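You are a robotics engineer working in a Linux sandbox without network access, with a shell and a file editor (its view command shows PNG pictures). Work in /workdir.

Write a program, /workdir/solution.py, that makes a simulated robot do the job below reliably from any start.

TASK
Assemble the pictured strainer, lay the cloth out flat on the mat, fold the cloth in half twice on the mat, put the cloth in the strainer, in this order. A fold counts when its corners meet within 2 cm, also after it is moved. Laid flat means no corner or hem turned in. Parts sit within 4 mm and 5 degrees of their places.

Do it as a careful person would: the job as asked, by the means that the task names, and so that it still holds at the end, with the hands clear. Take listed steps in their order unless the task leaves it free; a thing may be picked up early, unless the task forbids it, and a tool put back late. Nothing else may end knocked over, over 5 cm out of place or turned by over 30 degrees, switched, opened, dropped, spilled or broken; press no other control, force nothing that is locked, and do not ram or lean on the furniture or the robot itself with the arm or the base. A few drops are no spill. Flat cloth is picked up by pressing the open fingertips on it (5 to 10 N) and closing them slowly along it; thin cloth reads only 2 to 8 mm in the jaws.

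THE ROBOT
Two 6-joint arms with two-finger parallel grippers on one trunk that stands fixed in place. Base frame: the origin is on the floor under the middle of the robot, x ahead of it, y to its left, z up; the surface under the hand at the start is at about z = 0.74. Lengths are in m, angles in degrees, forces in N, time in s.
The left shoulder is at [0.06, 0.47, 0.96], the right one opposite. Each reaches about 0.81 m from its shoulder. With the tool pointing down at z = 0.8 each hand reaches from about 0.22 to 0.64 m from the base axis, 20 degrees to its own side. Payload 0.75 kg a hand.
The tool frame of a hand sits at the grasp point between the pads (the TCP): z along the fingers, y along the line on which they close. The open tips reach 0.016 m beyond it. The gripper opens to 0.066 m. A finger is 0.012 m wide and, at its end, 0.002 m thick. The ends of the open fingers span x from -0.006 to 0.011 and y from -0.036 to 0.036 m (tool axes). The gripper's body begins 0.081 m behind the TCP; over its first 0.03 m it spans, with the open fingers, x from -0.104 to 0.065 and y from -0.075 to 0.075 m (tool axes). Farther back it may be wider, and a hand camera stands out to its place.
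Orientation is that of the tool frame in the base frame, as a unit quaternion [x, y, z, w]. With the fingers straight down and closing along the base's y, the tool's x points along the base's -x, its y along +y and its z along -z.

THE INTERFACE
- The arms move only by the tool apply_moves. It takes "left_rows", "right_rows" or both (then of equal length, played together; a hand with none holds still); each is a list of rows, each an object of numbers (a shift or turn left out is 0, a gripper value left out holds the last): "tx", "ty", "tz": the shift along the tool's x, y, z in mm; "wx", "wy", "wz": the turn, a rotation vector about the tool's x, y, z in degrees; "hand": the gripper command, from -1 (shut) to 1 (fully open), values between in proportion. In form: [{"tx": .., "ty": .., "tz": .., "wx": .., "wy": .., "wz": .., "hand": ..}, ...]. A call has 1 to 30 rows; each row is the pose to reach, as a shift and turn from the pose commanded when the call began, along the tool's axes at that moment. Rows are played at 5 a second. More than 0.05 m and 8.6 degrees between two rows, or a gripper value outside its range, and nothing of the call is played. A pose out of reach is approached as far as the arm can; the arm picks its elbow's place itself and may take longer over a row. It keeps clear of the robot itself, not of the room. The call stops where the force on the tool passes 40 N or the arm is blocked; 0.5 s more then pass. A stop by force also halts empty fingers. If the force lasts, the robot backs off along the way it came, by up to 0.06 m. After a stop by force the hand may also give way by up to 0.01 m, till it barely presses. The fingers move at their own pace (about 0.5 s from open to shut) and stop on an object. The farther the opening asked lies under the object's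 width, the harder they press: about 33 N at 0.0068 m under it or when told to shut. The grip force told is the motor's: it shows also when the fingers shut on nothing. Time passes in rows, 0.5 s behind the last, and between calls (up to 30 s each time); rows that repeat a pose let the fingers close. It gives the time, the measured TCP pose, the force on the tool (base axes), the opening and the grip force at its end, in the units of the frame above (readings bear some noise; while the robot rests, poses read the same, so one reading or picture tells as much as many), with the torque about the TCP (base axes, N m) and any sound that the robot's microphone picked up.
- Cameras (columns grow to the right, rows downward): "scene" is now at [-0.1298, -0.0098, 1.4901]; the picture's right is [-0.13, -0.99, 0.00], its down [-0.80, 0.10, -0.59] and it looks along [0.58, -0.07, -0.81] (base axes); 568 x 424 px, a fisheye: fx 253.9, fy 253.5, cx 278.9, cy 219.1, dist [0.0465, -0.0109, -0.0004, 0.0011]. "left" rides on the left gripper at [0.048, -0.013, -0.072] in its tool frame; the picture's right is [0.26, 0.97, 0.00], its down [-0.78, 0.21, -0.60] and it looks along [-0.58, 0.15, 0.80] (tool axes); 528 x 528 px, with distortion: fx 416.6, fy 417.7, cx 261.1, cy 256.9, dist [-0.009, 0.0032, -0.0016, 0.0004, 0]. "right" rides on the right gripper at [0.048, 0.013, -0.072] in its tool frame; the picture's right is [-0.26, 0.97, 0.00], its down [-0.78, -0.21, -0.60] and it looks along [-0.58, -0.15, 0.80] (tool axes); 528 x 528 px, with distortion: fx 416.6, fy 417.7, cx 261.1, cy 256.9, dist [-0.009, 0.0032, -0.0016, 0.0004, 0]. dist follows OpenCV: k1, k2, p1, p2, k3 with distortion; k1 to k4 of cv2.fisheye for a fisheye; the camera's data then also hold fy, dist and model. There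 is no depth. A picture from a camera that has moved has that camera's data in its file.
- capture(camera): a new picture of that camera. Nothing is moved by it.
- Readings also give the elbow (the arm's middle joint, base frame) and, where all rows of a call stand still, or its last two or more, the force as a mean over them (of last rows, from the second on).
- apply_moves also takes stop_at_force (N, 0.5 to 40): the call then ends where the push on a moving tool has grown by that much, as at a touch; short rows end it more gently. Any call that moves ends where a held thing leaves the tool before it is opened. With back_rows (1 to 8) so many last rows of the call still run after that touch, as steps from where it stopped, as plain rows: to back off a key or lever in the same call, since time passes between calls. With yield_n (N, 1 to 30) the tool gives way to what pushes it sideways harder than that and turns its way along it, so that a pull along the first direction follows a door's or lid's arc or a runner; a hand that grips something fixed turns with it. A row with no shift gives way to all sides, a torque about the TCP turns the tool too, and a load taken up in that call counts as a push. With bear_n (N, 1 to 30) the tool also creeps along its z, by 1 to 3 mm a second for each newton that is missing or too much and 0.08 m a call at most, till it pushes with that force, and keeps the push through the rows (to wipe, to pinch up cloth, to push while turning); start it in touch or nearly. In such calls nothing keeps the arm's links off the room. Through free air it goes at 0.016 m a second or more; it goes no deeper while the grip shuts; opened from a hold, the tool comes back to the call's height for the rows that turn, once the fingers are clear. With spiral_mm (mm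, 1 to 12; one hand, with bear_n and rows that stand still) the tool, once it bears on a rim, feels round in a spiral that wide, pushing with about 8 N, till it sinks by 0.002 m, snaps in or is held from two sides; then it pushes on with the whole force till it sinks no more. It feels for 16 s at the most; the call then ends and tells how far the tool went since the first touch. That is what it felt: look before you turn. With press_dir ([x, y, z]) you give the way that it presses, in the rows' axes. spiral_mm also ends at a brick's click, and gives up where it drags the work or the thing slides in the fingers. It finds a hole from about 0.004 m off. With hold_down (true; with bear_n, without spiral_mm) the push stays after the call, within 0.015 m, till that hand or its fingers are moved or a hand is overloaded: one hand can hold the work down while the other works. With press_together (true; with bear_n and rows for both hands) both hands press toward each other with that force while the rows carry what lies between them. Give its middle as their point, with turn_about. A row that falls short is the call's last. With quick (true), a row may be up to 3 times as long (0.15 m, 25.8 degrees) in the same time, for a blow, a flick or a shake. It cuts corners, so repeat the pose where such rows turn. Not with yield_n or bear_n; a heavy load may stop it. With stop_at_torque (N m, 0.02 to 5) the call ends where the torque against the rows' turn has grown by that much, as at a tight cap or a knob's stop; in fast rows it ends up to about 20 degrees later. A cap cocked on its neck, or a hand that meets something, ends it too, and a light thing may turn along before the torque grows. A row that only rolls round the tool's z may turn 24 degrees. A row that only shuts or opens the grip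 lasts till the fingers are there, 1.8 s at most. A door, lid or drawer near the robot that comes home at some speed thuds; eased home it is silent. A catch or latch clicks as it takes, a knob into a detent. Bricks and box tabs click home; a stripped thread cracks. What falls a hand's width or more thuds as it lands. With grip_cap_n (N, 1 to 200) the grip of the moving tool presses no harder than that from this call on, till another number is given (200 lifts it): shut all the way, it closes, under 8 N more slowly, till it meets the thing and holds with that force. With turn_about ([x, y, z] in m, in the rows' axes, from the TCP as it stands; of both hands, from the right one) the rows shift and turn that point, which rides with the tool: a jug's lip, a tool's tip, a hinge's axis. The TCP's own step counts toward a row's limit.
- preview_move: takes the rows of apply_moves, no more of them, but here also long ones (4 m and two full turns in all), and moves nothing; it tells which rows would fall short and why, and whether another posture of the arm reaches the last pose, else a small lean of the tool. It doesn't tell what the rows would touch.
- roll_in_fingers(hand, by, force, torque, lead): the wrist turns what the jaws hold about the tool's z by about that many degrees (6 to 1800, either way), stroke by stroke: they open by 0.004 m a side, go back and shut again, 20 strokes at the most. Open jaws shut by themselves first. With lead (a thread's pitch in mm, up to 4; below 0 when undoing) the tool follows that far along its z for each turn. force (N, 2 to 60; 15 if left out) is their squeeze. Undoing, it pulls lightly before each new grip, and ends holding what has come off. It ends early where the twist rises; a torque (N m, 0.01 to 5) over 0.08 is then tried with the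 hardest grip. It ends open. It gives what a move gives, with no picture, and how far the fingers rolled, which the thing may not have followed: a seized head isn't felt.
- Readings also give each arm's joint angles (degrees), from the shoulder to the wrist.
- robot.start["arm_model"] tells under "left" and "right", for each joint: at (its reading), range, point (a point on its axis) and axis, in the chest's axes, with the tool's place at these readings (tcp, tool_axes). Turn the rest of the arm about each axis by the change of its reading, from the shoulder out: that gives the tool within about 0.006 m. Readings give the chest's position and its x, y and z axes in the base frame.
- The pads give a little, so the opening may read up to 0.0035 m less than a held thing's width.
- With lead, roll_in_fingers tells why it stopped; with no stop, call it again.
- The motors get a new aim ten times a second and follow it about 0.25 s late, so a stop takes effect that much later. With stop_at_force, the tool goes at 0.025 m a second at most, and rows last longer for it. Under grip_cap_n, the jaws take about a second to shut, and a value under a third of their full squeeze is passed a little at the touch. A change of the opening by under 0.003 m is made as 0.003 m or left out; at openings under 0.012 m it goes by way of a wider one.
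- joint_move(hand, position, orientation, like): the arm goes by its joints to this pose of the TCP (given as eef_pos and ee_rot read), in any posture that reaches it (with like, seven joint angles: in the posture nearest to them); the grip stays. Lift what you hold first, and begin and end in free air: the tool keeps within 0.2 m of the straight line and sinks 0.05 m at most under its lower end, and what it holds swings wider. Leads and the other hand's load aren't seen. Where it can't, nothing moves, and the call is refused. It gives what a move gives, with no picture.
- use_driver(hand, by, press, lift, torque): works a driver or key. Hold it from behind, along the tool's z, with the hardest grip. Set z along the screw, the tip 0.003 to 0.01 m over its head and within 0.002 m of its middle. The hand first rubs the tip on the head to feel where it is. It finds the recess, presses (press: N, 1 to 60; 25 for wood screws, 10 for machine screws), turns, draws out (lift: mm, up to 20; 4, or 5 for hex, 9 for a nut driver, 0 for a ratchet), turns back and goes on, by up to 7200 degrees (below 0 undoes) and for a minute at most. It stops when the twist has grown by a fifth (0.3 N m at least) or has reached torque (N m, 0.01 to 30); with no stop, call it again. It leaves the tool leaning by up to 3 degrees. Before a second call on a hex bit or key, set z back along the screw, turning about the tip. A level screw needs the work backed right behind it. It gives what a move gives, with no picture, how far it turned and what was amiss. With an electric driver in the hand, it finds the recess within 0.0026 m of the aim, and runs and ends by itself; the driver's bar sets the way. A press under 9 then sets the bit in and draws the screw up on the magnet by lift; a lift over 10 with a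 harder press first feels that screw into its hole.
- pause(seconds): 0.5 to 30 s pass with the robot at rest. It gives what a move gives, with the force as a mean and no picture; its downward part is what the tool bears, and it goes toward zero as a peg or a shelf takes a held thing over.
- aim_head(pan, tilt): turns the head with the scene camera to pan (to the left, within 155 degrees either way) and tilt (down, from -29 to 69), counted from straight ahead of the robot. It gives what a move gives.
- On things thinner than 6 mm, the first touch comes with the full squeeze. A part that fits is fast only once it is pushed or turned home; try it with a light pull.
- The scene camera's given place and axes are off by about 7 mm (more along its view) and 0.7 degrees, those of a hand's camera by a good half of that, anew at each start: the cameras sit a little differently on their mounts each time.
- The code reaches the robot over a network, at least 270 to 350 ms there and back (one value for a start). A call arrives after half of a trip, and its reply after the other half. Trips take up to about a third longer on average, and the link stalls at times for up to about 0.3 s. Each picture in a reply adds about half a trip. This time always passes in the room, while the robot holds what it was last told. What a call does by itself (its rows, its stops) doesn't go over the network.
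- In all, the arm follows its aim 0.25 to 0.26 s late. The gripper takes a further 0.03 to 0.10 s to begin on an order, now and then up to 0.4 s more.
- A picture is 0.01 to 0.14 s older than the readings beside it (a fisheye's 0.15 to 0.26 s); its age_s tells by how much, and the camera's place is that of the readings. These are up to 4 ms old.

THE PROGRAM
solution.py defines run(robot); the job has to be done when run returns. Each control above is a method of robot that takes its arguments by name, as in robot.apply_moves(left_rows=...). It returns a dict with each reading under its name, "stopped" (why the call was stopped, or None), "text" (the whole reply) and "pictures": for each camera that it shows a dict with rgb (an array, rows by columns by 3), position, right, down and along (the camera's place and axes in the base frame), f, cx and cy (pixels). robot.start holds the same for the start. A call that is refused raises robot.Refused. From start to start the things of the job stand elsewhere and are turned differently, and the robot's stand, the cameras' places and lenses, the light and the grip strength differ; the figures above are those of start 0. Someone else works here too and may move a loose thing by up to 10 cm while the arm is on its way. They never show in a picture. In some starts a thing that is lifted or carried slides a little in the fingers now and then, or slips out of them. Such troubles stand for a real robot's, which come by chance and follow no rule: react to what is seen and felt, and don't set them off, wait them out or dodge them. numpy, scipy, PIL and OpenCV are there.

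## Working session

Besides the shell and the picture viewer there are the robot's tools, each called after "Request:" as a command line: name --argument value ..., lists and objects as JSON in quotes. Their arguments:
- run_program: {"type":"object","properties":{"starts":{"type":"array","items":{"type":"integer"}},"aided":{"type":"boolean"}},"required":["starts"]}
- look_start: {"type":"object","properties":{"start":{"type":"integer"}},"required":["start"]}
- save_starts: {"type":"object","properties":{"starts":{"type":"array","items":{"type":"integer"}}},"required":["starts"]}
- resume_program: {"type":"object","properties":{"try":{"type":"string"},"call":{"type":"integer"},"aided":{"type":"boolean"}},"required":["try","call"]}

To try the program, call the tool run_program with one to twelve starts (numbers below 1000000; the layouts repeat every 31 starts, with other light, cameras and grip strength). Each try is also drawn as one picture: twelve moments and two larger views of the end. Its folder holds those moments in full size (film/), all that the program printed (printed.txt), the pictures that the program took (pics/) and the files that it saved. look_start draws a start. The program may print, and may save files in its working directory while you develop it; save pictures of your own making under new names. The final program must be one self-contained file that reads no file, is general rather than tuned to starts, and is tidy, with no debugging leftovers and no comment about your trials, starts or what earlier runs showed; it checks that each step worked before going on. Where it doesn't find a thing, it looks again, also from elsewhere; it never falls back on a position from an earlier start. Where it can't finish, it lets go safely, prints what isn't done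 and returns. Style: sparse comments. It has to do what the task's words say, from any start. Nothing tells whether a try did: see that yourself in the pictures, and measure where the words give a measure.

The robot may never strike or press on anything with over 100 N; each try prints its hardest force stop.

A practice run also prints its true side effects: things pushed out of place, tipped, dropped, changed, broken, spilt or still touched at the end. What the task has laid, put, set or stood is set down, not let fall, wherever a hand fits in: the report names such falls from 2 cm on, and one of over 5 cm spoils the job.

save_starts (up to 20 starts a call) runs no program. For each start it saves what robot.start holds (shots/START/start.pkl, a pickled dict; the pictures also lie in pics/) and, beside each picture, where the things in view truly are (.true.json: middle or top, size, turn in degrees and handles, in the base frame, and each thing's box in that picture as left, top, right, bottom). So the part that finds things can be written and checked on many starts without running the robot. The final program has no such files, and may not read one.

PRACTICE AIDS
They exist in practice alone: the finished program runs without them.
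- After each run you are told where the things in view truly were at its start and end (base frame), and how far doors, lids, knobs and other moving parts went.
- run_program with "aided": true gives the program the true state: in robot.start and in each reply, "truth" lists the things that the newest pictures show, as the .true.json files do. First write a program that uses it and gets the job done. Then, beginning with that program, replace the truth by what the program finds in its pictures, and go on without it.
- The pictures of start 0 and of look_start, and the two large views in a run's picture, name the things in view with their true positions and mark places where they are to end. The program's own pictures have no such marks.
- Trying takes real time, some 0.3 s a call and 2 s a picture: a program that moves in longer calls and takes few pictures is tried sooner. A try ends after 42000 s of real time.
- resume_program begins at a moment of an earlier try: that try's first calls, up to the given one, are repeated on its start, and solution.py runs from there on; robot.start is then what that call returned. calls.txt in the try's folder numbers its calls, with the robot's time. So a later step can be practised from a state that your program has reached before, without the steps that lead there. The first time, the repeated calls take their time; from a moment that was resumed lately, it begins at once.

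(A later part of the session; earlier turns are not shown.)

```bash
cd /workdir && cp -r src src_v018 && cat src/30_fit.py | sed -n 1,275p; cat dry3.py
```

```text
# ---------------------------------------------------------------- fitting shapes to pictures

class Shape:
    """A rigid thing made of boxes (low corner, high corner; mm), with points along their edges."""

    def __init__(self, boxes, feature, keep=None, spacing=6):
        self.boxes = np.array(boxes, float) / 1000
        self.feature = feature
        points, tangents = [], []
        for box in self.boxes:
            for axis, ends in itertools.product(range(3), itertools.product((0, 1), repeat=2)):
                length = box[1, axis] - box[0, axis]
                count = int(length * 1000 / (spacing if length > 0.04 else 3))
                edge = np.tile(box[np.insert(ends, axis, 0), range(3)], (count, 1))
                edge[:, axis] += (np.arange(count) + 0.5) * length / max(count, 1)
                points.append(edge)
                tangents.append(np.tile(np.eye(3)[axis], (count, 1)))
        points, tangents = np.concatenate(points), np.concatenate(tangents)
        kept = np.ones(len(points), bool) if keep is None else keep(points * 1000)
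        self.points, self.tangents = points[kept], tangents[kept]

    def depth(self, T, eye, targets):
        """How far along the rays from the eye to the targets the thing is met (1 is at the target)."""
        origin = apply(inverse(T), eye)
        rays = apply(inverse(T), targets) - origin
        t = (self.boxes - origin)[None] / np.where(np.abs(rays) < 1e-9, 1e-9, rays)[:, None, None]
        enter, leave = t.min(2).max(2), t.max(2).min(2)
        return np.where((enter < leave) & (leave > 0), enter, np.inf).min(1)

    def outline(self, view, T, others=()):
        """The edge points on the visible silhouette: their indices, pixels and outward pixel normals."""
        P = apply(T, self.points)
        side = unit(np.cross(self.tangents @ T[:3, :3].T, P - view.eye)) * 0.0005
        a, b = (np.isfinite(self.depth(T, view.eye, P + s * side)) for s in (1, -1))
        on = a != b
        P, side, tangents = P[on], (side * np.where(a, -1, 1)[:, None])[on], self.tangents[on] @ T[:3, :3].T
        beyond = P + side * norm(P - view.eye)[:, None] / view.f[0] * 5000
        free = ~np.isfinite(self.depth(T, view.eye, beyond))
        for shape, S in others:
            free &= shape.depth(S, view.eye, beyond) > (99 if shape.feature is self.feature else 1)
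            free &= shape.depth(S, view.eye, P - side) > 1
        pixels = view.project(P)
        normals = unit(view.project(P + 0.001 * tangents) - pixels)[:, ::-1] * [1, -1]
        normals *= np.sign(((view.project(P + side) - pixels) * normals).sum(1))[:, None]
        free &= view.sample(~view.hidden, pixels) > 0.99
        return np.flatnonzero(on)[free], pixels[free], normals[free]

    def edges(self, view, T, reach, others=(), innermost=False):
        """Where the outline is seen, up to reach (m) away: points, pixels, normals, and which sought and found run along y."""
        chosen, pixels, normals = self.outline(view, T, others)
        points, lengthwise = self.points[chosen], self.tangents[chosen, 1] > 0
        half = 1.5 if view.fisheye else 2.5
        reach = max(1.5, reach * view.f[0] / norm(T[:3, 3] - view.eye))
        k = int(2 * half)
        steps = np.arange(-int(2 * reach) - k, int(2 * reach) + k + 1) / 2
        line = pixels[:, None] + normals[:, None] * steps[None, :, None]
        value = view.sample(self.feature(view), line)
        bad = view.sample(view.hidden | view.dark, line, 1) > 0.5
        if innermost:
            value = np.minimum.accumulate(np.where(bad, 1, value), 1)
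        drop = np.where(bad[:, :-2 * k] | bad[:, 2 * k:], 0, value[:, :-2 * k] - value[:, 2 * k:])
        drop += 0.3 * (value[:, k - 1:-k - 1] - value[:, k + 1:len(steps) - k + 1]) * (drop > 0)
        best = np.argmax(drop * (1 - 0.4 * (steps[k:-k] / reach) ** 2), 1)
        index = np.arange(len(points))
        window = line[index[:, None], best[:, None] + np.arange(2 * k + 1)]
        colour = np.stack([view.sample(view.rgb[..., c], window) for c in range(3)], -1)
        contrast = colour[:, 0] - colour[:, -1]
        share = ((colour - colour[:, -1:]) * contrast[:, None]).sum(2) / ((contrast ** 2).sum(1)[:, None] + 1)
        found = window[:, 0] + normals * (np.clip(share, 0, 1).sum(1) / 2 - 0.25)[:, None]
        good = drop[index, best] > 0.45
        clear = ~bad[:, len(steps) // 2 - k] & ~bad[:, len(steps) // 2 + k]
        return points[good], found[good], normals[good], lengthwise[clear | good], lengthwise[good]

    def distance(self, T, points):
        own = apply(inverse(T), points)[:, None]
        return norm(np.maximum(np.maximum(self.boxes[:, 0] - own, own - self.boxes[:, 1]), 0)).min()


def fit(shapes, views, T, spread, reaches=(0.012, 0.006, 0.003, 0.002), others=()):
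    """The pose near T that matches the views, and the share of the outline that agrees with it both ways."""
    spread, x = np.asarray(spread, float), np.zeros(6)
    pairs = list(itertools.product(shapes, views))

    def residuals(x):
        S = nudged(T, x * spread)
        return np.concatenate([misfit(view, S, edges) for (_, view), edges in zip(pairs, seen)]) / 1.5

    for reach in reaches:
        seen = [shape.edges(view, nudged(T, x * spread), reach, others) for shape, view in pairs]
        x = least_squares(residuals, x, max(0.5, reach * 250), 3)
    sought, found = (np.concatenate([edges[k] for edges in seen]) for k in (3, 4))
    found = found[np.abs(residuals(x)) < 1]
    agree = min((found == way).sum() / max(6, (sought == way).sum()) for way in (False, True))
    dbg_fit(pairs, nudged(T, x * spread), seen, agree)  # DBG
    return nudged(T, x * spread), agree


def search(plan, image, bands, angles):
    """Best score and angle in each cell for a pattern of bands (weight, from and to |x|, from and to |y|; mm)."""
    size = int(np.hypot(max(b[2] for b in bands), max(b[4] for b in bands)) / 1000 / plan.step) + 1
    grid = np.stack(np.mgrid[-size:size + 1, -size:size + 1], -1) * plan.step * 1000
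    scores = []
    for angle in angles:
        x, y = np.abs(grid @ spin(angle)[:2, :2]).transpose(2, 0, 1)
        masks = [(x >= x0) & (x <= x1) & (y >= y0) & (y <= y1) for _, x0, x1, y0, y1 in bands]
        kernel = sum(band[0] * mask / mask.sum() for band, mask in zip(bands, masks))
        scores.append(cv2.filter2D(np.float32(image), -1, np.float32(kernel), borderType=cv2.BORDER_CONSTANT))
    return np.max(scores, 0), np.asarray(angles)[np.argmax(scores, 0)]


def best_pose(plan, score, angle, z=TABLE):
    cell = np.unravel_index(np.argmax(score), score.shape)
    return pose(at(plan.place(cell), z), spin(angle[cell])), score[cell]


def hull(plan, views, feature):
    """The least of a feature over the views that see each cell."""
    maps = [plan.map(view, feature(view)) for view in views]
    least = np.min([np.where(seen, value, np.inf) for value, seen in maps], 0)
    return np.where(np.isfinite(least), least, 0)


def misfit(view, T, edges):
    points, pixels, normals = edges[:3]
    return ((view.project(apply(T, points)) - pixels) * normals).sum(1)


def ramp(value, low, high):
    return np.clip((value - low) / (high - low), 0, 1)


def woodiness(view):
    return ramp(view.red, -0.05, 0.12) * ramp(view.blue, -0.12, -0.25)


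def blueness(view):
    return ramp(view.blue - 0.5 * view.red, -0.2, 0.02)


ON_TABLE = [0.02, 0.02, 1e-5, 1e-5, 1e-5, 0.1]
MAT = Shape([[(-175, -175, -4), (175, 175, 0)]], woodiness, lambda p: np.abs(p[:, :2]).min(1) < 155, spacing=10)
MAT_OFF_SIEVE = Shape(MAT.boxes * 1000, woodiness, lambda p: (np.abs(p[:, :2]).min(1) < 155) & (p[:, 1] < 140), spacing=10)
MAT_HALF = 0.175
MAT_COLOUR = np.exp([0.24, 0.0, -0.44])


# ---------------------------------------------------------------- calibration on the mat

# Point looked at (from the mat's middle, y toward the arm), yaw from the arm's bearing, lean, sideways lean, distance.
CALIBRATION_VIEWS = [(-0.02, 0.03, 0, 5, 0, 0.42), (-0.10, 0.10, -50, -15, 10, 0.30), (0.04, 0.08, 45, 0, -15, 0.30),
                     (-0.06, 0.02, 10, 25, 0, 0.24), (-0.08, 0.08, 95, -10, -20, 0.32), (0.03, 0.10, -90, -10, 22, 0.28),
                     (-0.10, 0.11, 0, -28, 0, 0.24), (0.00, 0.02, -35, 12, 25, 0.34)]


def find_mat(rig):
    for tilt in (45, 52, 38):
        rig.take(rig.robot.aim_head(pan=0, tilt=tilt))
        view = rig.look()
        plan = Plan([0.5, 0, MAT_TOP], 0.4, 0.7, 0.003)
        wood, _ = plan.map(view, woodiness(view))
        mask = largest(cv2.morphologyEx((wood > 0.5).astype(np.uint8), cv2.MORPH_OPEN, disc(13)))
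        if mask.any():
            centre, size, angle = plan.box(mask)
            if np.abs(size - 2 * MAT_HALF).max() < 0.06:
                return pose(centre, spin(wrap(angle, 90))), view
    raise Failed('the mat was not found')


def white_balance(views, mat):
    plan = Plan(mat[:3, 3], 0.13, 0.13, 0.01)
    colours = np.concatenate([rgb[seen] for rgb, seen in (plan.map(view, view.raw) for view in views)])
    colours = colours[(colours.max(1) < 245) & (colours.min(1) > 40)]
    if len(colours) < 50:
        return np.ones(3)
    return np.clip(MAT_COLOUR / np.median(colours / colours[:, 1:2], 0), 0.85, 1.15)


def cork_matches(views, mat, span):
    """Pairs of rays, from two views each, that meet the same spot of the mat's grain."""
    plan, half = Plan(mat[:3, 3], 0.19, 0.19, 0.0008), 20
    grain, clear, detail = [], [], []
    for view in views:
        grey, wood, seen = plan.map(view, view.raw[..., 1:].mean(2), woodiness(view))
        detail.append((view.eye[2] - MAT_TOP) / norm(plan.points - view.eye) ** 2)
        good = seen & (blur(wood, 2) > 0.3) & (detail[-1] > 1.2)
        grain.append((blur(grey, 1.2) - blur(grey, 5)) * good)
        clear.append(cv2.erode(good.astype(np.uint8), np.ones((2 * half + 7,) * 2)))
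    spots = [[] for _ in views]
    pairs = []
    for i, j in itertools.product(range(62, plan.shape[0] - 61, 35), repeat=2):
        seen = [k for k in range(len(views)) if clear[k][i, j]]
        if len(seen) < 2:
            continue
        first = max(seen, key=lambda k: detail[k][i, j])
        patch = grain[first][i - half:i + half + 1, j - half:j + half + 1]
        spots[first].append((i, j))
        for k in set(seen) - {first}:
            wide = half + span
            score = cv2.matchTemplate(grain[k][i - wide:i + wide + 1, j - wide:j + wide + 1], patch, cv2.TM_CCOEFF_NORMED)
            a, b = np.unravel_index(np.argmax(score), score.shape)
            if score[a, b] > 0.45 and 0 < min(a, b) and max(a, b) < 2 * span:
                fine = [(s[0] - s[2]) / (2 * (s[0] - 2 * s[1] + s[2]) - 1e-9) for s in (score[a - 1:a + 2, b], score[a, b - 1:b + 2])]
                spots[k].append((i + a - span + fine[0], j + b - span + fine[1]))
                pairs.append([(first, len(spots[first]) - 1), (k, len(spots[k]) - 1)])
    rays = [view.own_rays(view.project(plan.place(s))) if s else np.zeros((0, 3)) for view, s in zip(views, spots)]
    offsets = np.cumsum([0] + [len(s) for s in spots])
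    return rays, np.array([[offsets[k] + n for k, n in pair] for pair in pairs], int).reshape(-1, 2)


def calibrate(rig):
    """Find the errors of both arms and all cameras from pictures of the mat. Returns the mat's pose."""
    rig.park()
    mat, scene = find_mat(rig)
    rig.scene_balance = white_balance([scene], mat)
    views = []
    for arm in rig.arms:
        own = []
        for dx, dy, yaw, lean, sideways, distance in CALIBRATION_VIEWS:
            for inward in np.arange(0, 0.2, 0.02):
                target = mat[:3, 3] + [dx, dy * arm.side, 0]
                target -= toward(arm.bearing(target)) * inward
                look = arm.bearing(target) + yaw * arm.side
                R = turn(toward(look) * np.radians(-sideways * arm.side)) @ tool_down(look, lean)
                T = arm.viewpoint(target, R, distance)
                if arm.reach(T, margin=6) is not None:
                    rig.travel({arm: T})
                    own.append(rig.look(arm))
                    break
        rig.park(arm)
        brightest = np.sort([blur(view.raw.max(2), 1) for view in own], 0)[-2]
        arm.fingers = cv2.dilate(cv2.morphologyEx((brightest < 105).astype(np.uint8), cv2.MORPH_OPEN, disc(4)), disc(4)) > 0
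        arm.balance = white_balance(own, mat)
        for view in own:
            view.hidden = arm.fingers
            view.develop(arm.balance)
        views += own
    scene.develop(rig.scene_balance)

    def use(x):
        for arm, errors in zip(rig.arms, (x[:18], x[18:36])):
            arm.set_errors(errors * ERROR_SPREAD)
        for view in views:
            view.T = view.arm.tool(view.q) @ view.arm.mount
        rig.scene_error = x[36:42] * np.r_[[0.006] * 3, [0.01] * 3]
        scene.T = nudged(scene.given, rig.scene_error)
        return nudged(mat, np.r_[x[42:44] * 0.03, 0, 0, 0, x[44] * 0.05])

    def residuals(x):
        S = use(x)
        r = [misfit(view, S, edges) / 2 for view, edges in zip(views + [scene], outlines)]
        if len(pairs):
            spots = np.concatenate([view.land(own, MAT_TOP) for view, own in zip(views, rays)])
            r.append((spots[pairs[:, 0]] - spots[pairs[:, 1]])[:, :2].ravel() / 0.0008)
        return np.concatenate(r)

    x = np.zeros(45)
    x = x + DBG.get('x0', 0)  # DBG
    for coarse in (MAT_OFF_SIEVE, MAT, MAT_OFF_SIEVE, MAT):
        pairs = []
        for reach, span, scale in ((0.06, 0, 15), (0.04, 0, 6), (0.025, 0, 3), (0.012, 0, 2),
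                                   (0.006, 24, 2), (0.004, 16, 1), (0.003, 6, 0.4)):
            S = use(x)
            outlines = [(MAT if span else coarse).edges(view, S, reach, innermost=True) for view in views + [scene]]
            if span:
                rays, pairs = cork_matches(views, S, span)
            x = least_squares(residuals, x, scale, 3)
            dbg('calib', reach, len(pairs), np.median(np.abs(residuals(x))), np.percentile(np.abs(residuals(x)), 90))  # DBG
        if np.percentile(np.abs(residuals(x)), 90) < 1.2:
            break
    if np.median(np.abs(residuals(x))) > 0.6:
        raise Failed('the arms could not be calibrated on the mat')
    dbg('errors', x, use(x)[:3, 3])  # DBG
    return use(x)

"""dry3.py [steps]: plans every cloth step kinematically on made-up outlines, for each place of the mat"""
import sys,os,pickle,time,numpy as np,cv2,replay,traceback
os.environ['DBGLOG']='/tmp/dbg.txt'
m=replay.module(); rows=[0]; worst={}
def play(rig,paths,widths=None,forces=None,**o):
    for i in range(len(next(iter(paths.values())))):
        for arm,p in paths.items():
            worst['jump']=max(worst.get('jump',0),np.abs(p[i]-arm.goal).max()); arm.goal=arm.q=arm.aim=p[i]; arm.width=0.002
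        g=m.hand_gap(*(a.tool() for a in rig.arms)); worst['gap']=min(worst.get('gap',1),g)
        if g<0.003: worst[traceback.extract_stack()[-3].name+str(traceback.extract_stack()[-3].lineno)]=g
    rows[0]+=len(p); return True
def sync(rig,arm,q): arm.goal=arm.q=arm.aim=q; arm.lost=False
m.Rig.play=play; m.Rig.sync=sync; m.Rig.rest=lambda *a:None; m.Rig.settle=lambda *a:True; m.Rig.look=lambda rig,arm=None:None; m.last_force=lambda a:0
Real=m.Sight
def made(poly):
    s=Real.__new__(Real); poly=np.array(poly,float); s.plan=plan=m.Plan(m.at(poly.mean(0),m.MAT_TOP+0.001),0.3,0.3,0.001)
    mask=np.zeros(plan.shape,np.uint8); cv2.fillPoly(mask,[np.int32(np.round(plan.cell(poly)[:,::-1]))],1); s.mask=mask>0
    s.outline=plan.place(cv2.findContours(mask,0,1)[0][0][:,0,::-1]); s.points=plan.points[s.mask]; s.maps=[]
    s.area=s.mask.sum()*1e-6/m.SIDE**2; s.found=s.whole=True; s.middle=s.points.mean(0); s.shading=lambda p:0.02; return s
def setup(my):
    st=pickle.load(open('state/6.pkl','rb'))[1]; rig=m.Rig.__new__(m.Rig); rig.stopped=None
    rig.left,rig.right=rig.arms=m.Arm.__new__(m.Arm),m.Arm.__new__(m.Arm)
    for arm,name in zip(rig.arms,('left','right')):
        arm.lens=(np.array([417.,417.]),np.array([261.,257.])); arm.__dict__.update(st['arms'][name])
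    d=np.array([0,my-st['mat'][1,3],0]); return m.Laundry(rig,m.shifted(st['mat'],d),m.shifted(st['sieve'],d))
def rect(c,hx,hy,a=0): return [(c+m.spin(a)@[x,y,0])[:2] for x,y in ((-hx,hy),(-hx,-hy),(hx,-hy),(hx,hy))]
if __name__=='__main__':
  for my in (-0.05,0,0.05,0.1):
    w=setup(my); p=w.place; nxt=[None]; m.Sight=lambda *a,**k:nxt[0]
    def corner():
        nxt[0]=made([(0.42,min(my,my/2)+0.36),(0.35,min(my,my/2)+0.06),(0.41,min(my,my/2)),(0.48,min(my,my/2)+0.08)])
        w.look(np.array([0.6,my+0.33,0.74])); return w.hang_by_corner(made([(0.68,my+0.38),(0.58,my+0.39),(0.55,my+0.3),(0.57,my+0.25),(0.6,my+0.23),(0.66,my+0.27)]),0) and w.open_out()
    def hem(poly):
        s=made(poly); w.look(s.middle); return w.lay_by_hem(s,s.hems()[:1])
    def var(f,**k):
        def g(): m.VARIANT.update(k); return f()
        return g
    one=lambda:(w.look(p),w.fold_once(made(rect(p,.135,.135,2))))[1]
    two=lambda:(w.look(p-[.06,0,0],.17),w.fold_again(made(rect(p-[.0675,0,0],.069,.135,2))))[1]
    stow=lambda:(w.look(p-[.06,.06,0],.14),w.stow(made(rect(p-[.0675,.0675,0],.069,.069,2))),w.look(w.sieve[:3,3],.13))[1]
    steps=dict(corner=corner,tri=lambda:hem([(0.53,my+0.23),(0.31,my+0.06),(0.47,my-0.155),(0.53,my-0.11)]),strip=lambda:hem(rect(p-[.0675,0,0],.069,.135)),
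        side=lambda:hem(rect(p,.135,.11)),one2=var(one,one=2,one_release=3),one3=var(one,one=3,one_release=0),one4=var(one,one=4,one_release=1),two6=var(two,two=6,two_release=3),two7=var(two,two=7,two_release=1),two8=var(two,two=8),stow0=var(stow,stow=0),stow1=var(stow,stow=1))
    out=[]
    for name,f in steps.items():
        if sys.argv[1:] and name not in sys.argv[1:]: continue
        rows[0]=0; worst.clear(); t=time.time(); m.dbg('=====',my,name)
        try: r=f()
        except m.Failed as e: r='FAILED '+str(e); m.dbg(traceback.format_exc()); w.holding=[]
        print(my,name,r,'rows',rows[0],'cpu %.1f'%(time.time()-t),{k:round(float(v),3) for k,v in worst.items()},flush=True)
```

```bash
cd /workdir && wc -l src/*.py exp/*.py && cat src/10_core.py src/20_arm.py
```

```text
   219 src/10_core.py
   314 src/20_arm.py
   275 src/30_fit.py
   110 src/40_parts.py
   318 src/50_assembly.py
   140 src/60_cloth_vision.py
   272 src/70_cloth.py
   279 src/75_steps.py
   179 src/85_dbg.py
    78 exp/common.py
    27 exp/e1.py
    10 exp/e2.py
   189 exp/e3.py
    55 exp/e4.py
     8 exp/r1.py
     8 exp/r2.py
    32 exp/r3.py
  2513 total
"""Assemble the strainer, lay the cloth flat, fold it twice and put it in the strainer."""
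import collections
import contextlib
import functools
import itertools

import cv2
import numpy as np
from scipy.ndimage import map_coordinates, maximum_filter1d
from scipy.spatial.transform import Rotation

TABLE = 0.74
MAT_TOP = TABLE + 0.004
UP = np.array([0.0, 0.0, 1.0])


class Failed(Exception):
    """A step that could not be completed."""


# ---------------------------------------------------------------- geometry

def unit(v):
    v = np.asarray(v, float)
    return v / np.maximum(np.linalg.norm(v, axis=-1, keepdims=True), 1e-12)


def norm(v):
    return np.linalg.norm(v, axis=-1)


def turn(rotvec):
    return cv2.Rodrigues(np.asarray(rotvec, float))[0]


def rotvec(R):
    return Rotation.from_matrix(R).as_rotvec()


def spin(degrees):
    return turn(UP * np.radians(degrees))


def heading(v):
    return np.degrees(np.arctan2(v[1], v[0]))


def toward(degrees):
    return spin(degrees)[:, 0]


def wrap(degrees, period=360):
    return (degrees + period / 2) % period - period / 2


def at(p, z):
    return np.array([p[0], p[1], z], float)


def pose(p, R=np.eye(3)):
    T = np.eye(4)
    T[:3, :3], T[:3, 3] = R, p
    return T


def apply(T, points):
    return np.asarray(points, float) @ T[:3, :3].T + T[:3, 3]


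def inverse(T):
    return pose(-T[:3, :3].T @ T[:3, 3], T[:3, :3].T)


def shifted(T, v):
    return pose(T[:3, 3] + v, T[:3, :3])


def backed(T, distance):
    return shifted(T, -T[:3, 2] * distance)


def nudged(T, x):
    """T shifted by x[:3] and turned about its own origin by x[3:], in base axes."""
    return pose(T[:3, 3] + x[:3], turn(x[3:]) @ T[:3, :3])


def difference(A, B):
    """The nudge that takes B to A."""
    return np.r_[A[:3, 3] - B[:3, 3], rotvec(A[:3, :3] @ B[:3, :3].T)]


def orthonormal(M):
    U, _, V = np.linalg.svd(np.asarray(M, float))
    return U @ V


def tool_down(yaw, lean=0.0, lean_heading=None):
    """Fingers down, the hand camera looking along yaw; the tips then swung by lean toward lean_heading."""
    axis = np.cross(toward(yaw if lean_heading is None else lean_heading), UP)
    return turn(axis * np.radians(lean)) @ spin(yaw) @ np.diag([-1.0, 1.0, -1.0])


def least_squares(residuals, x, scale=1.0, steps=5):
    """Gauss-Newton with Cauchy weights; x is in units of its prior spread about zero."""
    x = np.array(x, float)
    for _ in range(steps):
        r = residuals(x)
        J = np.stack([(residuals(x + 1e-3 * e) - r) / 1e-3 for e in np.eye(len(x))], 1)
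        w = 1 / (1 + (r / scale) ** 2)
        x -= np.linalg.solve(J.T @ (J * w[:, None]) + np.eye(len(x)), J.T @ (w * r) + x)
    return x


def disc(radius):
    size = 2 * int(round(radius)) + 1
    return cv2.getStructuringElement(cv2.MORPH_ELLIPSE, (size, size))


def blur(image, sigma):
    return cv2.GaussianBlur(np.asarray(image, np.float32), (0, 0), sigma)


def largest(mask):
    count, labels, stats, _ = cv2.connectedComponentsWithStats(mask.astype(np.uint8))
    if count < 2:
        return np.zeros(mask.shape, bool)
    return labels == 1 + np.argmax(stats[1:, cv2.CC_STAT_AREA])


# ---------------------------------------------------------------- pictures

class View:
    """One picture with its lens, its pose T and colour features."""

    def __init__(self, picture, balance, hidden=None):
        self.raw = np.asarray(picture['rgb'])[..., :3]
        axes = np.array([picture['right'], picture['down'], picture['along']]).T
        self.given = self.T = pose(picture['position'], orthonormal(axes))
        self.f = np.array([picture['f'], picture.get('fy', picture['f'])])
        self.c = np.array([picture['cx'], picture['cy']])
        self.dist = np.array(picture['dist'], float)
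        self.fisheye = picture['model'] == 'fisheye'
        self.hidden = np.zeros(self.raw.shape[:2], bool) if hidden is None else hidden
        self.develop(balance)

    def develop(self, balance):
        self.rgb = self.raw.astype(np.float32) * np.float32(balance)
        logs = np.log(blur(self.rgb, 0.5 if self.fisheye else 0.8) + 4)
        self.red = logs[..., 0] - logs[..., 1]
        self.blue = logs[..., 2] - logs[..., 1]
        self.light = logs[..., 1]
        self.dark = self.raw.max(2) < 55

    @property
    def eye(self):
        return self.T[:3, 3]

    def project(self, points):
        X = (np.asarray(points, float) - self.eye) @ self.T[:3, :3]
        d = self.dist
        if self.fisheye:
            r = np.hypot(X[..., 0], X[..., 1]) + 1e-12
            t = np.arctan2(r, X[..., 2])
            gain = t * np.polyval([d[3], d[2], d[1], d[0], 1], t * t) / r
            return X[..., :2] * gain[..., None] * self.f + self.c
        z = np.maximum(X[..., 2], 1e-3)
        x, y = X[..., 0] / z, X[..., 1] / z
        r2 = np.minimum(x * x + y * y, 2)
        k = np.polyval([d[4], d[1], d[0], 1], r2)
        u = x * k + 2 * d[2] * x * y + d[3] * (r2 + 2 * x * x)
        v = y * k + 2 * d[3] * x * y + d[2] * (r2 + 2 * y * y)
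        return np.stack([u, v], -1) * self.f + self.c

    def own_rays(self, pixels):
        K = np.array([[self.f[0], 0, self.c[0]], [0, self.f[1], self.c[1]], [0, 0, 1]])
        undistort = cv2.fisheye.undistortPoints if self.fisheye else cv2.undistortPoints
        flat = undistort(np.asarray(pixels, float).reshape(-1, 1, 2), K, self.dist).reshape(-1, 2)
        return np.c_[flat, np.ones(len(flat))]

    def land(self, own_rays, z):
        rays = own_rays @ self.T[:3, :3].T
        return self.eye + rays * ((z - self.eye[2]) / rays[:, 2])[:, None]

    @staticmethod
    def sample(image, pixels, outside=0.0):
        return map_coordinates(np.asarray(image, np.float32), [pixels[..., 1], pixels[..., 0]], order=1, cval=outside)


class Plan:
    """A level grid onto which pictures are mapped; rows run along x, columns along y."""

    def __init__(self, centre, half_x, half_y, step):
        self.step = step
        self.origin = np.array([centre[0] - half_x, centre[1] - half_y])
        self.z = centre[2]
        self.shape = (int(round(2 * half_x / step)) + 1, int(round(2 * half_y / step)) + 1)
        self.points = self.place(np.stack(np.indices(self.shape), -1))

    def place(self, cells):
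        xy = self.origin + np.asarray(cells) * self.step
        return np.concatenate([xy, np.full(xy.shape[:-1] + (1,), self.z)], -1)

    def cell(self, points):
        return (np.asarray(points)[..., :2] - self.origin) / self.step

    def map(self, view, *images):
        """The images on the grid, and last where the view sees it."""
        uv = view.project(self.points).astype(np.float32)
        maps = [cv2.remap(np.asarray(i, np.float32), uv, None, cv2.INTER_LINEAR) for i in images + (~view.hidden,)]
        return maps[:-1] + [maps[-1] > 0.99]

    def read(self, image, points):
        return View.sample(image, self.cell(points)[..., ::-1])

    def box(self, mask):
        """Middle, side lengths and heading of the smallest rectangle round the mask."""
        centre, size, angle = cv2.minAreaRect(np.argwhere(mask).astype(np.float32))
        return self.place(centre), np.array(size) * self.step, angle


# ---------------------------------------------------------------- arms

JOINTS = [0, 1, 3, 4, 5, 6]
FULL_OPEN = 0.066
TIP = 0.016
TRUNK_FRONT, TRUNK_TOP = 0.18, 1.09
# The soft joints: spring rates, sag per N m of gravity torque and half the friction band.
STIFFNESS = np.array([43.0, 265.0, 227.0, 10.4, 37.0, 10.4])
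SAG = np.radians([0.0, 0.19, 0.22, 1.6, 0.6, 0.0])
BAND = np.radians([0.22, 0.58, 0.35, 0.08, 0.05, 0.2])
# Spread of the unknown errors: the arm's base pose, the joints' zeros and the camera's mount.
ERROR_SPREAD = np.r_[[0.005] * 3, [0.01] * 3, [0.015] * 3, [0.05] * 3, [0.003] * 3, [0.005] * 3]


class Arm:
    """Kinematics, calibration and command state of one arm. Joint angles are as the motors read them."""

    def __init__(self, name, start):
        model = start['arm_model'][name]
        chest = np.array(start['chest position'])
        self.name = name
        self.side = 1 if name == 'left' else -1
        self.home = np.radians(model['at'])[JOINTS]
        self.limits = np.radians(model['range'])[JOINTS]
        self.points = np.array(model['point'])[JOINTS] + chest
        self.axes = unit(np.array(model['axis'])[JOINTS])
        self.tcp = pose(np.array(model['tcp']) + chest, orthonormal(np.array(model['tool_axes']).T))
        self.shoulder = self.points[1]
        camera = View(start['pictures'][name], 1)
        self.given_mount, self.lens = inverse(self.tcp) @ camera.given, (camera.f, camera.c)
        self.set_errors(np.zeros(18))
        self.q = self.goal = self.home.copy()
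        self.aim = None
        self.lost = True
        self.way = np.zeros(6)
        self.bias = np.zeros(6)
        self.width = start[name + '_width']
        self.balance = np.ones(3)
        self.fingers = None

    def set_errors(self, errors):
        self.base = nudged(pose(self.shoulder), errors[:6]) @ pose(-self.shoulder)
        self.zeros = errors[6:12]
        self.mount = nudged(self.given_mount, errors[12:])

    def chain(self, q):
        R, t = np.eye(3), np.zeros(3)
        points, axes = np.empty((6, 3)), np.empty((6, 3))
        for i in range(6):
            points[i], axes[i] = R @ self.points[i] + t, R @ self.axes[i]
            Q = turn(axes[i] * (q[i] - self.home[i]))
            R, t = Q @ R, Q @ (t - points[i]) + points[i]
        return pose(t, R) @ self.tcp, points, axes

    def jacobian(self, q):
        T, points, axes = self.chain(q)
        return T, np.r_[np.cross(axes, T[:3, 3] - points).T, axes.T]

    def solve(self, target, q):
        """Joint angles that put the nominal chain at the target, or None."""
        for _ in range(30):
            T, J = self.jacobian(q)
            error = difference(target, T)
            if np.abs(error).max() < 2e-5:
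                return q
            step = np.linalg.solve(J.T @ J + 1e-6 * np.eye(6), J.T @ error)
            q = q + step * min(1, 0.6 / np.abs(step).max())
        return None

    def tool(self, q=None):
        """Where the tool truly is."""
        return self.base @ self.chain((self.q if q is None else q) + self.zeros)[0]

    def reach(self, T, near=None, margin=3.0):
        """Joint angles for a true tool pose, with the elbow up and clear of limits and singularities, or None."""
        target = inverse(self.base) @ T
        wrist = apply(target, [0, 0, -norm(self.points[4] - self.tcp[:3, 3])])
        if wrist[0] < TRUNK_FRONT and abs(wrist[1]) < 0.25 and wrist[2] < TRUNK_TOP:
            return None
        wrist = wrist - self.shoulder
        if norm(wrist) > norm(self.points[2] - self.shoulder) + norm(self.points[4] - self.points[2]):
            return None
        if near is None:
            q = np.radians([heading(wrist) * self.axes[0, 2], 20, 95, 0, 50, 0])
            seed, _, axes = self.chain(q)
            q[5] = difference(target, seed)[3:] @ axes[5]
        else:
            q = near + self.zeros
        q = self.solve(target, q)
        if q is None:
            return None
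        q = wrap(q, 2 * np.pi) - self.zeros
        low = np.maximum(self.limits[:, 0], np.radians([-180, -180, 22, -110, 8, -180]))
        high = np.minimum(self.limits[:, 1], np.radians([180, 180, 165, 110, 180, 180]))
        return q if np.all((q > low + np.radians(margin)) & (q < high - np.radians(margin))) else None

    def command(self, q, force):
        """The joint command that brings the arm to q against gravity and friction, and pushes with force."""
        T, points, axes = self.chain(q)
        masses = [((points[1] + points[2]) / 2, 0.8, 1), ((points[2] + points[4]) / 2, 0.7, 2),
                  (points[4] + 0.09 * T[:3, 2], 0.6, 5)]
        gravity = sum((np.cross(p - points, -9.8 * m * UP) * axes).sum(1) * (np.arange(6) <= last)
                      for p, m, last in masses)
        torque = np.cross(axes, T[:3, 3] - points) @ force
        return q - SAG * gravity + BAND * self.way + self.bias + torque / STIFFNESS

    def read(self, reply):
        q = np.radians(reply[self.name + '_joint angles'])[JOINTS]
        T, J = self.jacobian(q)
        error = np.array(reply[self.name + '_eef_pos']) - T[:3, 3]
        self.q = q + J[:3].T @ np.linalg.solve(J[:3] @ J[:3].T + 0.01 * np.eye(3), error)
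        self.width = reply[self.name + '_width']
        self.grip_force = reply[self.name + '_grasp_force']

    def bearing(self, p):
        return heading(np.asarray(p)[:2] - self.shoulder[:2])

    def drawn_in(self, T, distance):
        return shifted(T, -toward(self.bearing(T[:3, 3])) * distance)

    def leaned_out(self, R, p, degrees):
        return turn(np.cross(toward(self.bearing(p)), UP) * np.radians(degrees)) @ R

    def viewpoint(self, target, R, distance, pixel_row=-0.2):
        """The tool pose from which the hand camera sees the target, a little off the fingers' side of the picture."""
        ray = R @ self.mount[:3, :3] @ unit([0, pixel_row, 1])
        return pose(target - ray * distance - R @ self.mount[:3, 3], R)


class Rig:
    """The robot: both arms, in true poses, and the cameras."""

    def __init__(self, robot):
        self.robot = robot
        self.left, self.right = self.arms = Arm('left', robot.start), Arm('right', robot.start)
        self.scene_error = np.zeros(6)
        self.scene_balance = np.ones(3)
        self.stopped = None

    def other(self, arm):
        return self.right if arm is self.left else self.left

    def take(self, reply):
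        for arm in self.arms:
            arm.read(reply)
        self.stopped = reply['stopped'] or next((line for line in reply['text'].splitlines() if 'out of reach' in line), None)

    def look(self, arm=None):
        """A picture of the arm's hand camera, or of the scene camera."""
        name = arm.name if arm else 'scene'
        picture = self.robot.capture(camera=name)['pictures'][name]
        if arm is None:
            view = View(picture, self.scene_balance)
            view.T = nudged(view.given, self.scene_error)
        else:
            view = View(picture, arm.balance, arm.fingers)
            q = arm.solve(view.given @ inverse(arm.given_mount), arm.q)
            view.q = arm.q = arm.q if q is None else q
            view.T = arm.tool() @ arm.mount
        view.arm = arm
        dbg_view(view)  # DBG
        return view

    def rise(self, arm, height, width=None):
        """Straight up, drawing in toward the shoulder if the arm would not reach."""
        T = arm.tool(arm.goal)
        for inward in np.arange(0, 0.2, 0.01):
            goal = arm.drawn_in(shifted(T, UP * height), inward)
            if arm.reach(goal, arm.goal) is not None:
                return self.move(arm, goal, step=0.025, width=width)

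    def look_at(self, arm, target, yaw, lean, distance, pixel_row=-0.1):
        """A picture of the target from the reachable pose nearest to the wanted one."""
        for extra in (0, 4, 8, 12, 16, 20, 24, 28, 32, 36, 40, 45, 50, -8, -16, -24):
            R = arm.leaned_out(tool_down(yaw, lean), target, extra)
            T = arm.viewpoint(target, R, distance + 0.002 * max(extra, 0), pixel_row)
            if T[2, 3] > 0.87 and arm.reach(T, margin=4) is not None:
                self.travel({arm: T}, FULL_OPEN)
                return [self.look(arm)]
        return []

    def rest(self, seconds):
        self.take(self.robot.pause(seconds=seconds))

    def sync(self, arm, q):
        """Go to q by a joint move, after which the commanded pose is known."""
        arm.way, arm.bias = np.sign(q - arm.q), np.zeros(6)
        aim = arm.command(q, np.zeros(3))
        T = arm.chain(aim)[0]
        self.take(self.robot.joint_move(hand=arm.name, position=T[:3, 3].tolist(),
                                        orientation=Rotation.from_matrix(T[:3, :3]).as_quat().tolist(),
                                        like=np.insert(np.degrees(aim), 2, 0.0).tolist()))
        arm.goal, arm.aim, arm.lost = q, aim, False

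    def play(self, paths, widths=None, forces=None, **options):
        """Follow joint paths of equal length. Widths and forces may be given per arm, as one value or one per row."""
        count = len(next(iter(paths.values())))
        aims, grips = {}, {}
        for arm, path in paths.items():
            push = np.broadcast_to((forces or {}).get(arm, np.zeros(3)), (count, 3))
            aims[arm] = [arm.aim]
            for before, q, force in zip([arm.goal] + list(path), path, push):
                arm.way = np.where(np.abs(q - before) > np.radians(0.03), np.sign(q - before), arm.way)
                aims[arm].append(arm.command(q, force))
            if (widths or {}).get(arm) is not None:
                grips[arm] = np.broadcast_to(widths[arm], count)
            arm.goal = path[-1]
        rows = []
        for i in range(count):
            steps = [difference(arm.chain(a[i + 1])[0], arm.chain(a[i])[0]) for arm, a in aims.items()]
            parts = int(max(max(norm(s[:3]) / 0.048, np.degrees(norm(s[3:])) / 8.3) for s in steps)) + 1
            rows += [(i, {arm: a[i] + (a[i + 1] - a[i]) * k / parts for arm, a in aims.items()})
                     for k in range(1, parts + 1)]
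        for first in range(0, len(rows), 30):
            batch = rows[first:first + 30]
            call = {arm.name + '_rows': [self.row(arm, row[arm], grips[arm][i] if arm in grips else None)
                                         for i, row in batch] for arm in paths}
            self.take(self.robot.apply_moves(**call, **options))
            for arm in paths:
                arm.aim = batch[-1][1][arm]
            dbg_play(self, paths, forces, first + 30 >= len(rows))  # DBG
            if self.stopped:
                for arm in paths:
                    arm.goal, arm.lost, arm.bias = arm.q, True, np.zeros(6)
                    arm.aim = arm.command(arm.q, np.zeros(3))
                return False
        return True

    @staticmethod
    def row(arm, aim, width):
        step = inverse(arm.chain(arm.aim)[0]) @ arm.chain(aim)[0]
        values = np.r_[step[:3, 3] * 1000, np.degrees(rotvec(step[:3, :3]))]
        row = dict(zip(('tx', 'ty', 'tz', 'wx', 'wy', 'wz'), values.tolist()))
        if width is not None:
            row['hand'] = float(np.clip(2 * width / FULL_OPEN - 1, -1, 1))
        return row

    @staticmethod
    def lines(routes, step, begin=None):
        """Joint paths along straight lines through each arm's poses, all arms passing them together."""
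        paths = {arm: [begin[arm] if begin else arm.goal] for arm in routes}
        for leg in zip(*routes.values()):
            starts = [arm.tool(paths[arm][-1]) for arm in routes]
            moves = [difference(T, S) for T, S in zip(leg, starts)]
            count = int(max(max(norm(m[:3]) / step, np.degrees(norm(m[3:])) / 7) for m in moves)) + 1
            for arm, S, m in zip(routes, starts, moves):
                for k in range(1, count + 1):
                    T = nudged(S, m * k / count)
                    ways = (arm.reach(arm.drawn_in(T, inward), paths[arm][-1], margin=0) for inward in np.arange(0, 0.08, 0.003))
                    q = next((q for q in ways if q is not None), None)
                    if q is None or np.abs(q - paths[arm][-1]).max() > 1:
                        raise Failed(f'the {arm.name} arm does not reach its way')
                    paths[arm].append(q)
        return {arm: path[1:] for arm, path in paths.items()}

    def follow(self, routes, step=0.035, **options):
        for arm, route in routes.items():
            arm.bias = arm.bias * np.exp(-norm(route[-1][:3, 3] - arm.tool(arm.goal)[:3, 3]) / 0.1)
        return self.play(self.lines(routes, step), **options)

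    def move(self, arm, *poses, step=0.035, width=None, force=np.zeros(3), **options):
        return self.follow({arm: poses}, step, widths={arm: width}, forces={arm: force}, **options)

    def travel(self, goals, widths=None):
        """Free moves by the joints, for hands that are above the things on the table."""
        paths = {}
        for arm, T in goals.items():
            q = arm.reach(T, margin=0)
            if q is None:
                raise Failed(f'the {arm.name} arm does not reach its goal')
            if arm.aim is None:
                self.sync(arm, q)
            elif arm.lost:
                self.sync(arm, arm.q)
            paths[arm], arm.bias = q, np.zeros(6)
        count = 1
        for arm, q in paths.items():
            marks = [arm.tool(arm.goal + (q - arm.goal) * t) for t in np.linspace(0, 1, 9)]
            moves = np.array([difference(b, a) for a, b in zip(marks, marks[1:])])
            count = max(count, int(8 * max(norm(moves[:, :3]).max() / 0.044, np.degrees(norm(moves[:, 3:]).max()) / 7.8)) + 1)
        return self.play({arm: np.linspace(arm.goal, q, count + 1)[1:] for arm, q in paths.items()},
                         widths if isinstance(widths, dict) else dict.fromkeys(paths, widths))

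    def settle(self, arms, tolerance=0.001, turn_tolerance=0.5, tries=4):
        """Correct what sag and friction have left between the arms and their goals."""
        for _ in range(tries):
            off = [arm for arm in arms if not self.arrived(arm, tolerance, turn_tolerance)]
            if not off:
                return True
            for arm in off:
                error = arm.goal - arm.q
                error[np.abs(error) < np.radians([0.05, 0.05, 0.05, 0.12, 0.08, 0.25])] = 0
                arm.way = np.where(error * arm.way > 0, arm.way, np.where(error == 0, arm.way, np.sign(error) * 0.9))
                arm.bias = arm.bias + 0.7 * np.clip(error, -0.04, 0.04)
            self.play({arm: [arm.goal] for arm in off})
        return all(self.arrived(arm, tolerance, turn_tolerance) for arm in arms)

    @staticmethod
    def arrived(arm, tolerance, turn_tolerance):
        error = difference(arm.tool(arm.goal), arm.tool())
        return norm(error[:3]) < tolerance and np.degrees(norm(error[3:])) < turn_tolerance

    def grip(self, arms, width, force=np.zeros(3), **options):
        return self.play({arm: [arm.goal] for arm in arms}, {arm: width for arm in arms},
                         {arm: force for arm in arms}, **options)

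    @staticmethod
    def parked(arm):
        return pose([0.34, 0.56 * arm.side, 0.98], tool_down(0))

    def park(self, *arms):
        self.travel({arm: self.parked(arm) for arm in arms or self.arms}, FULL_OPEN)
```

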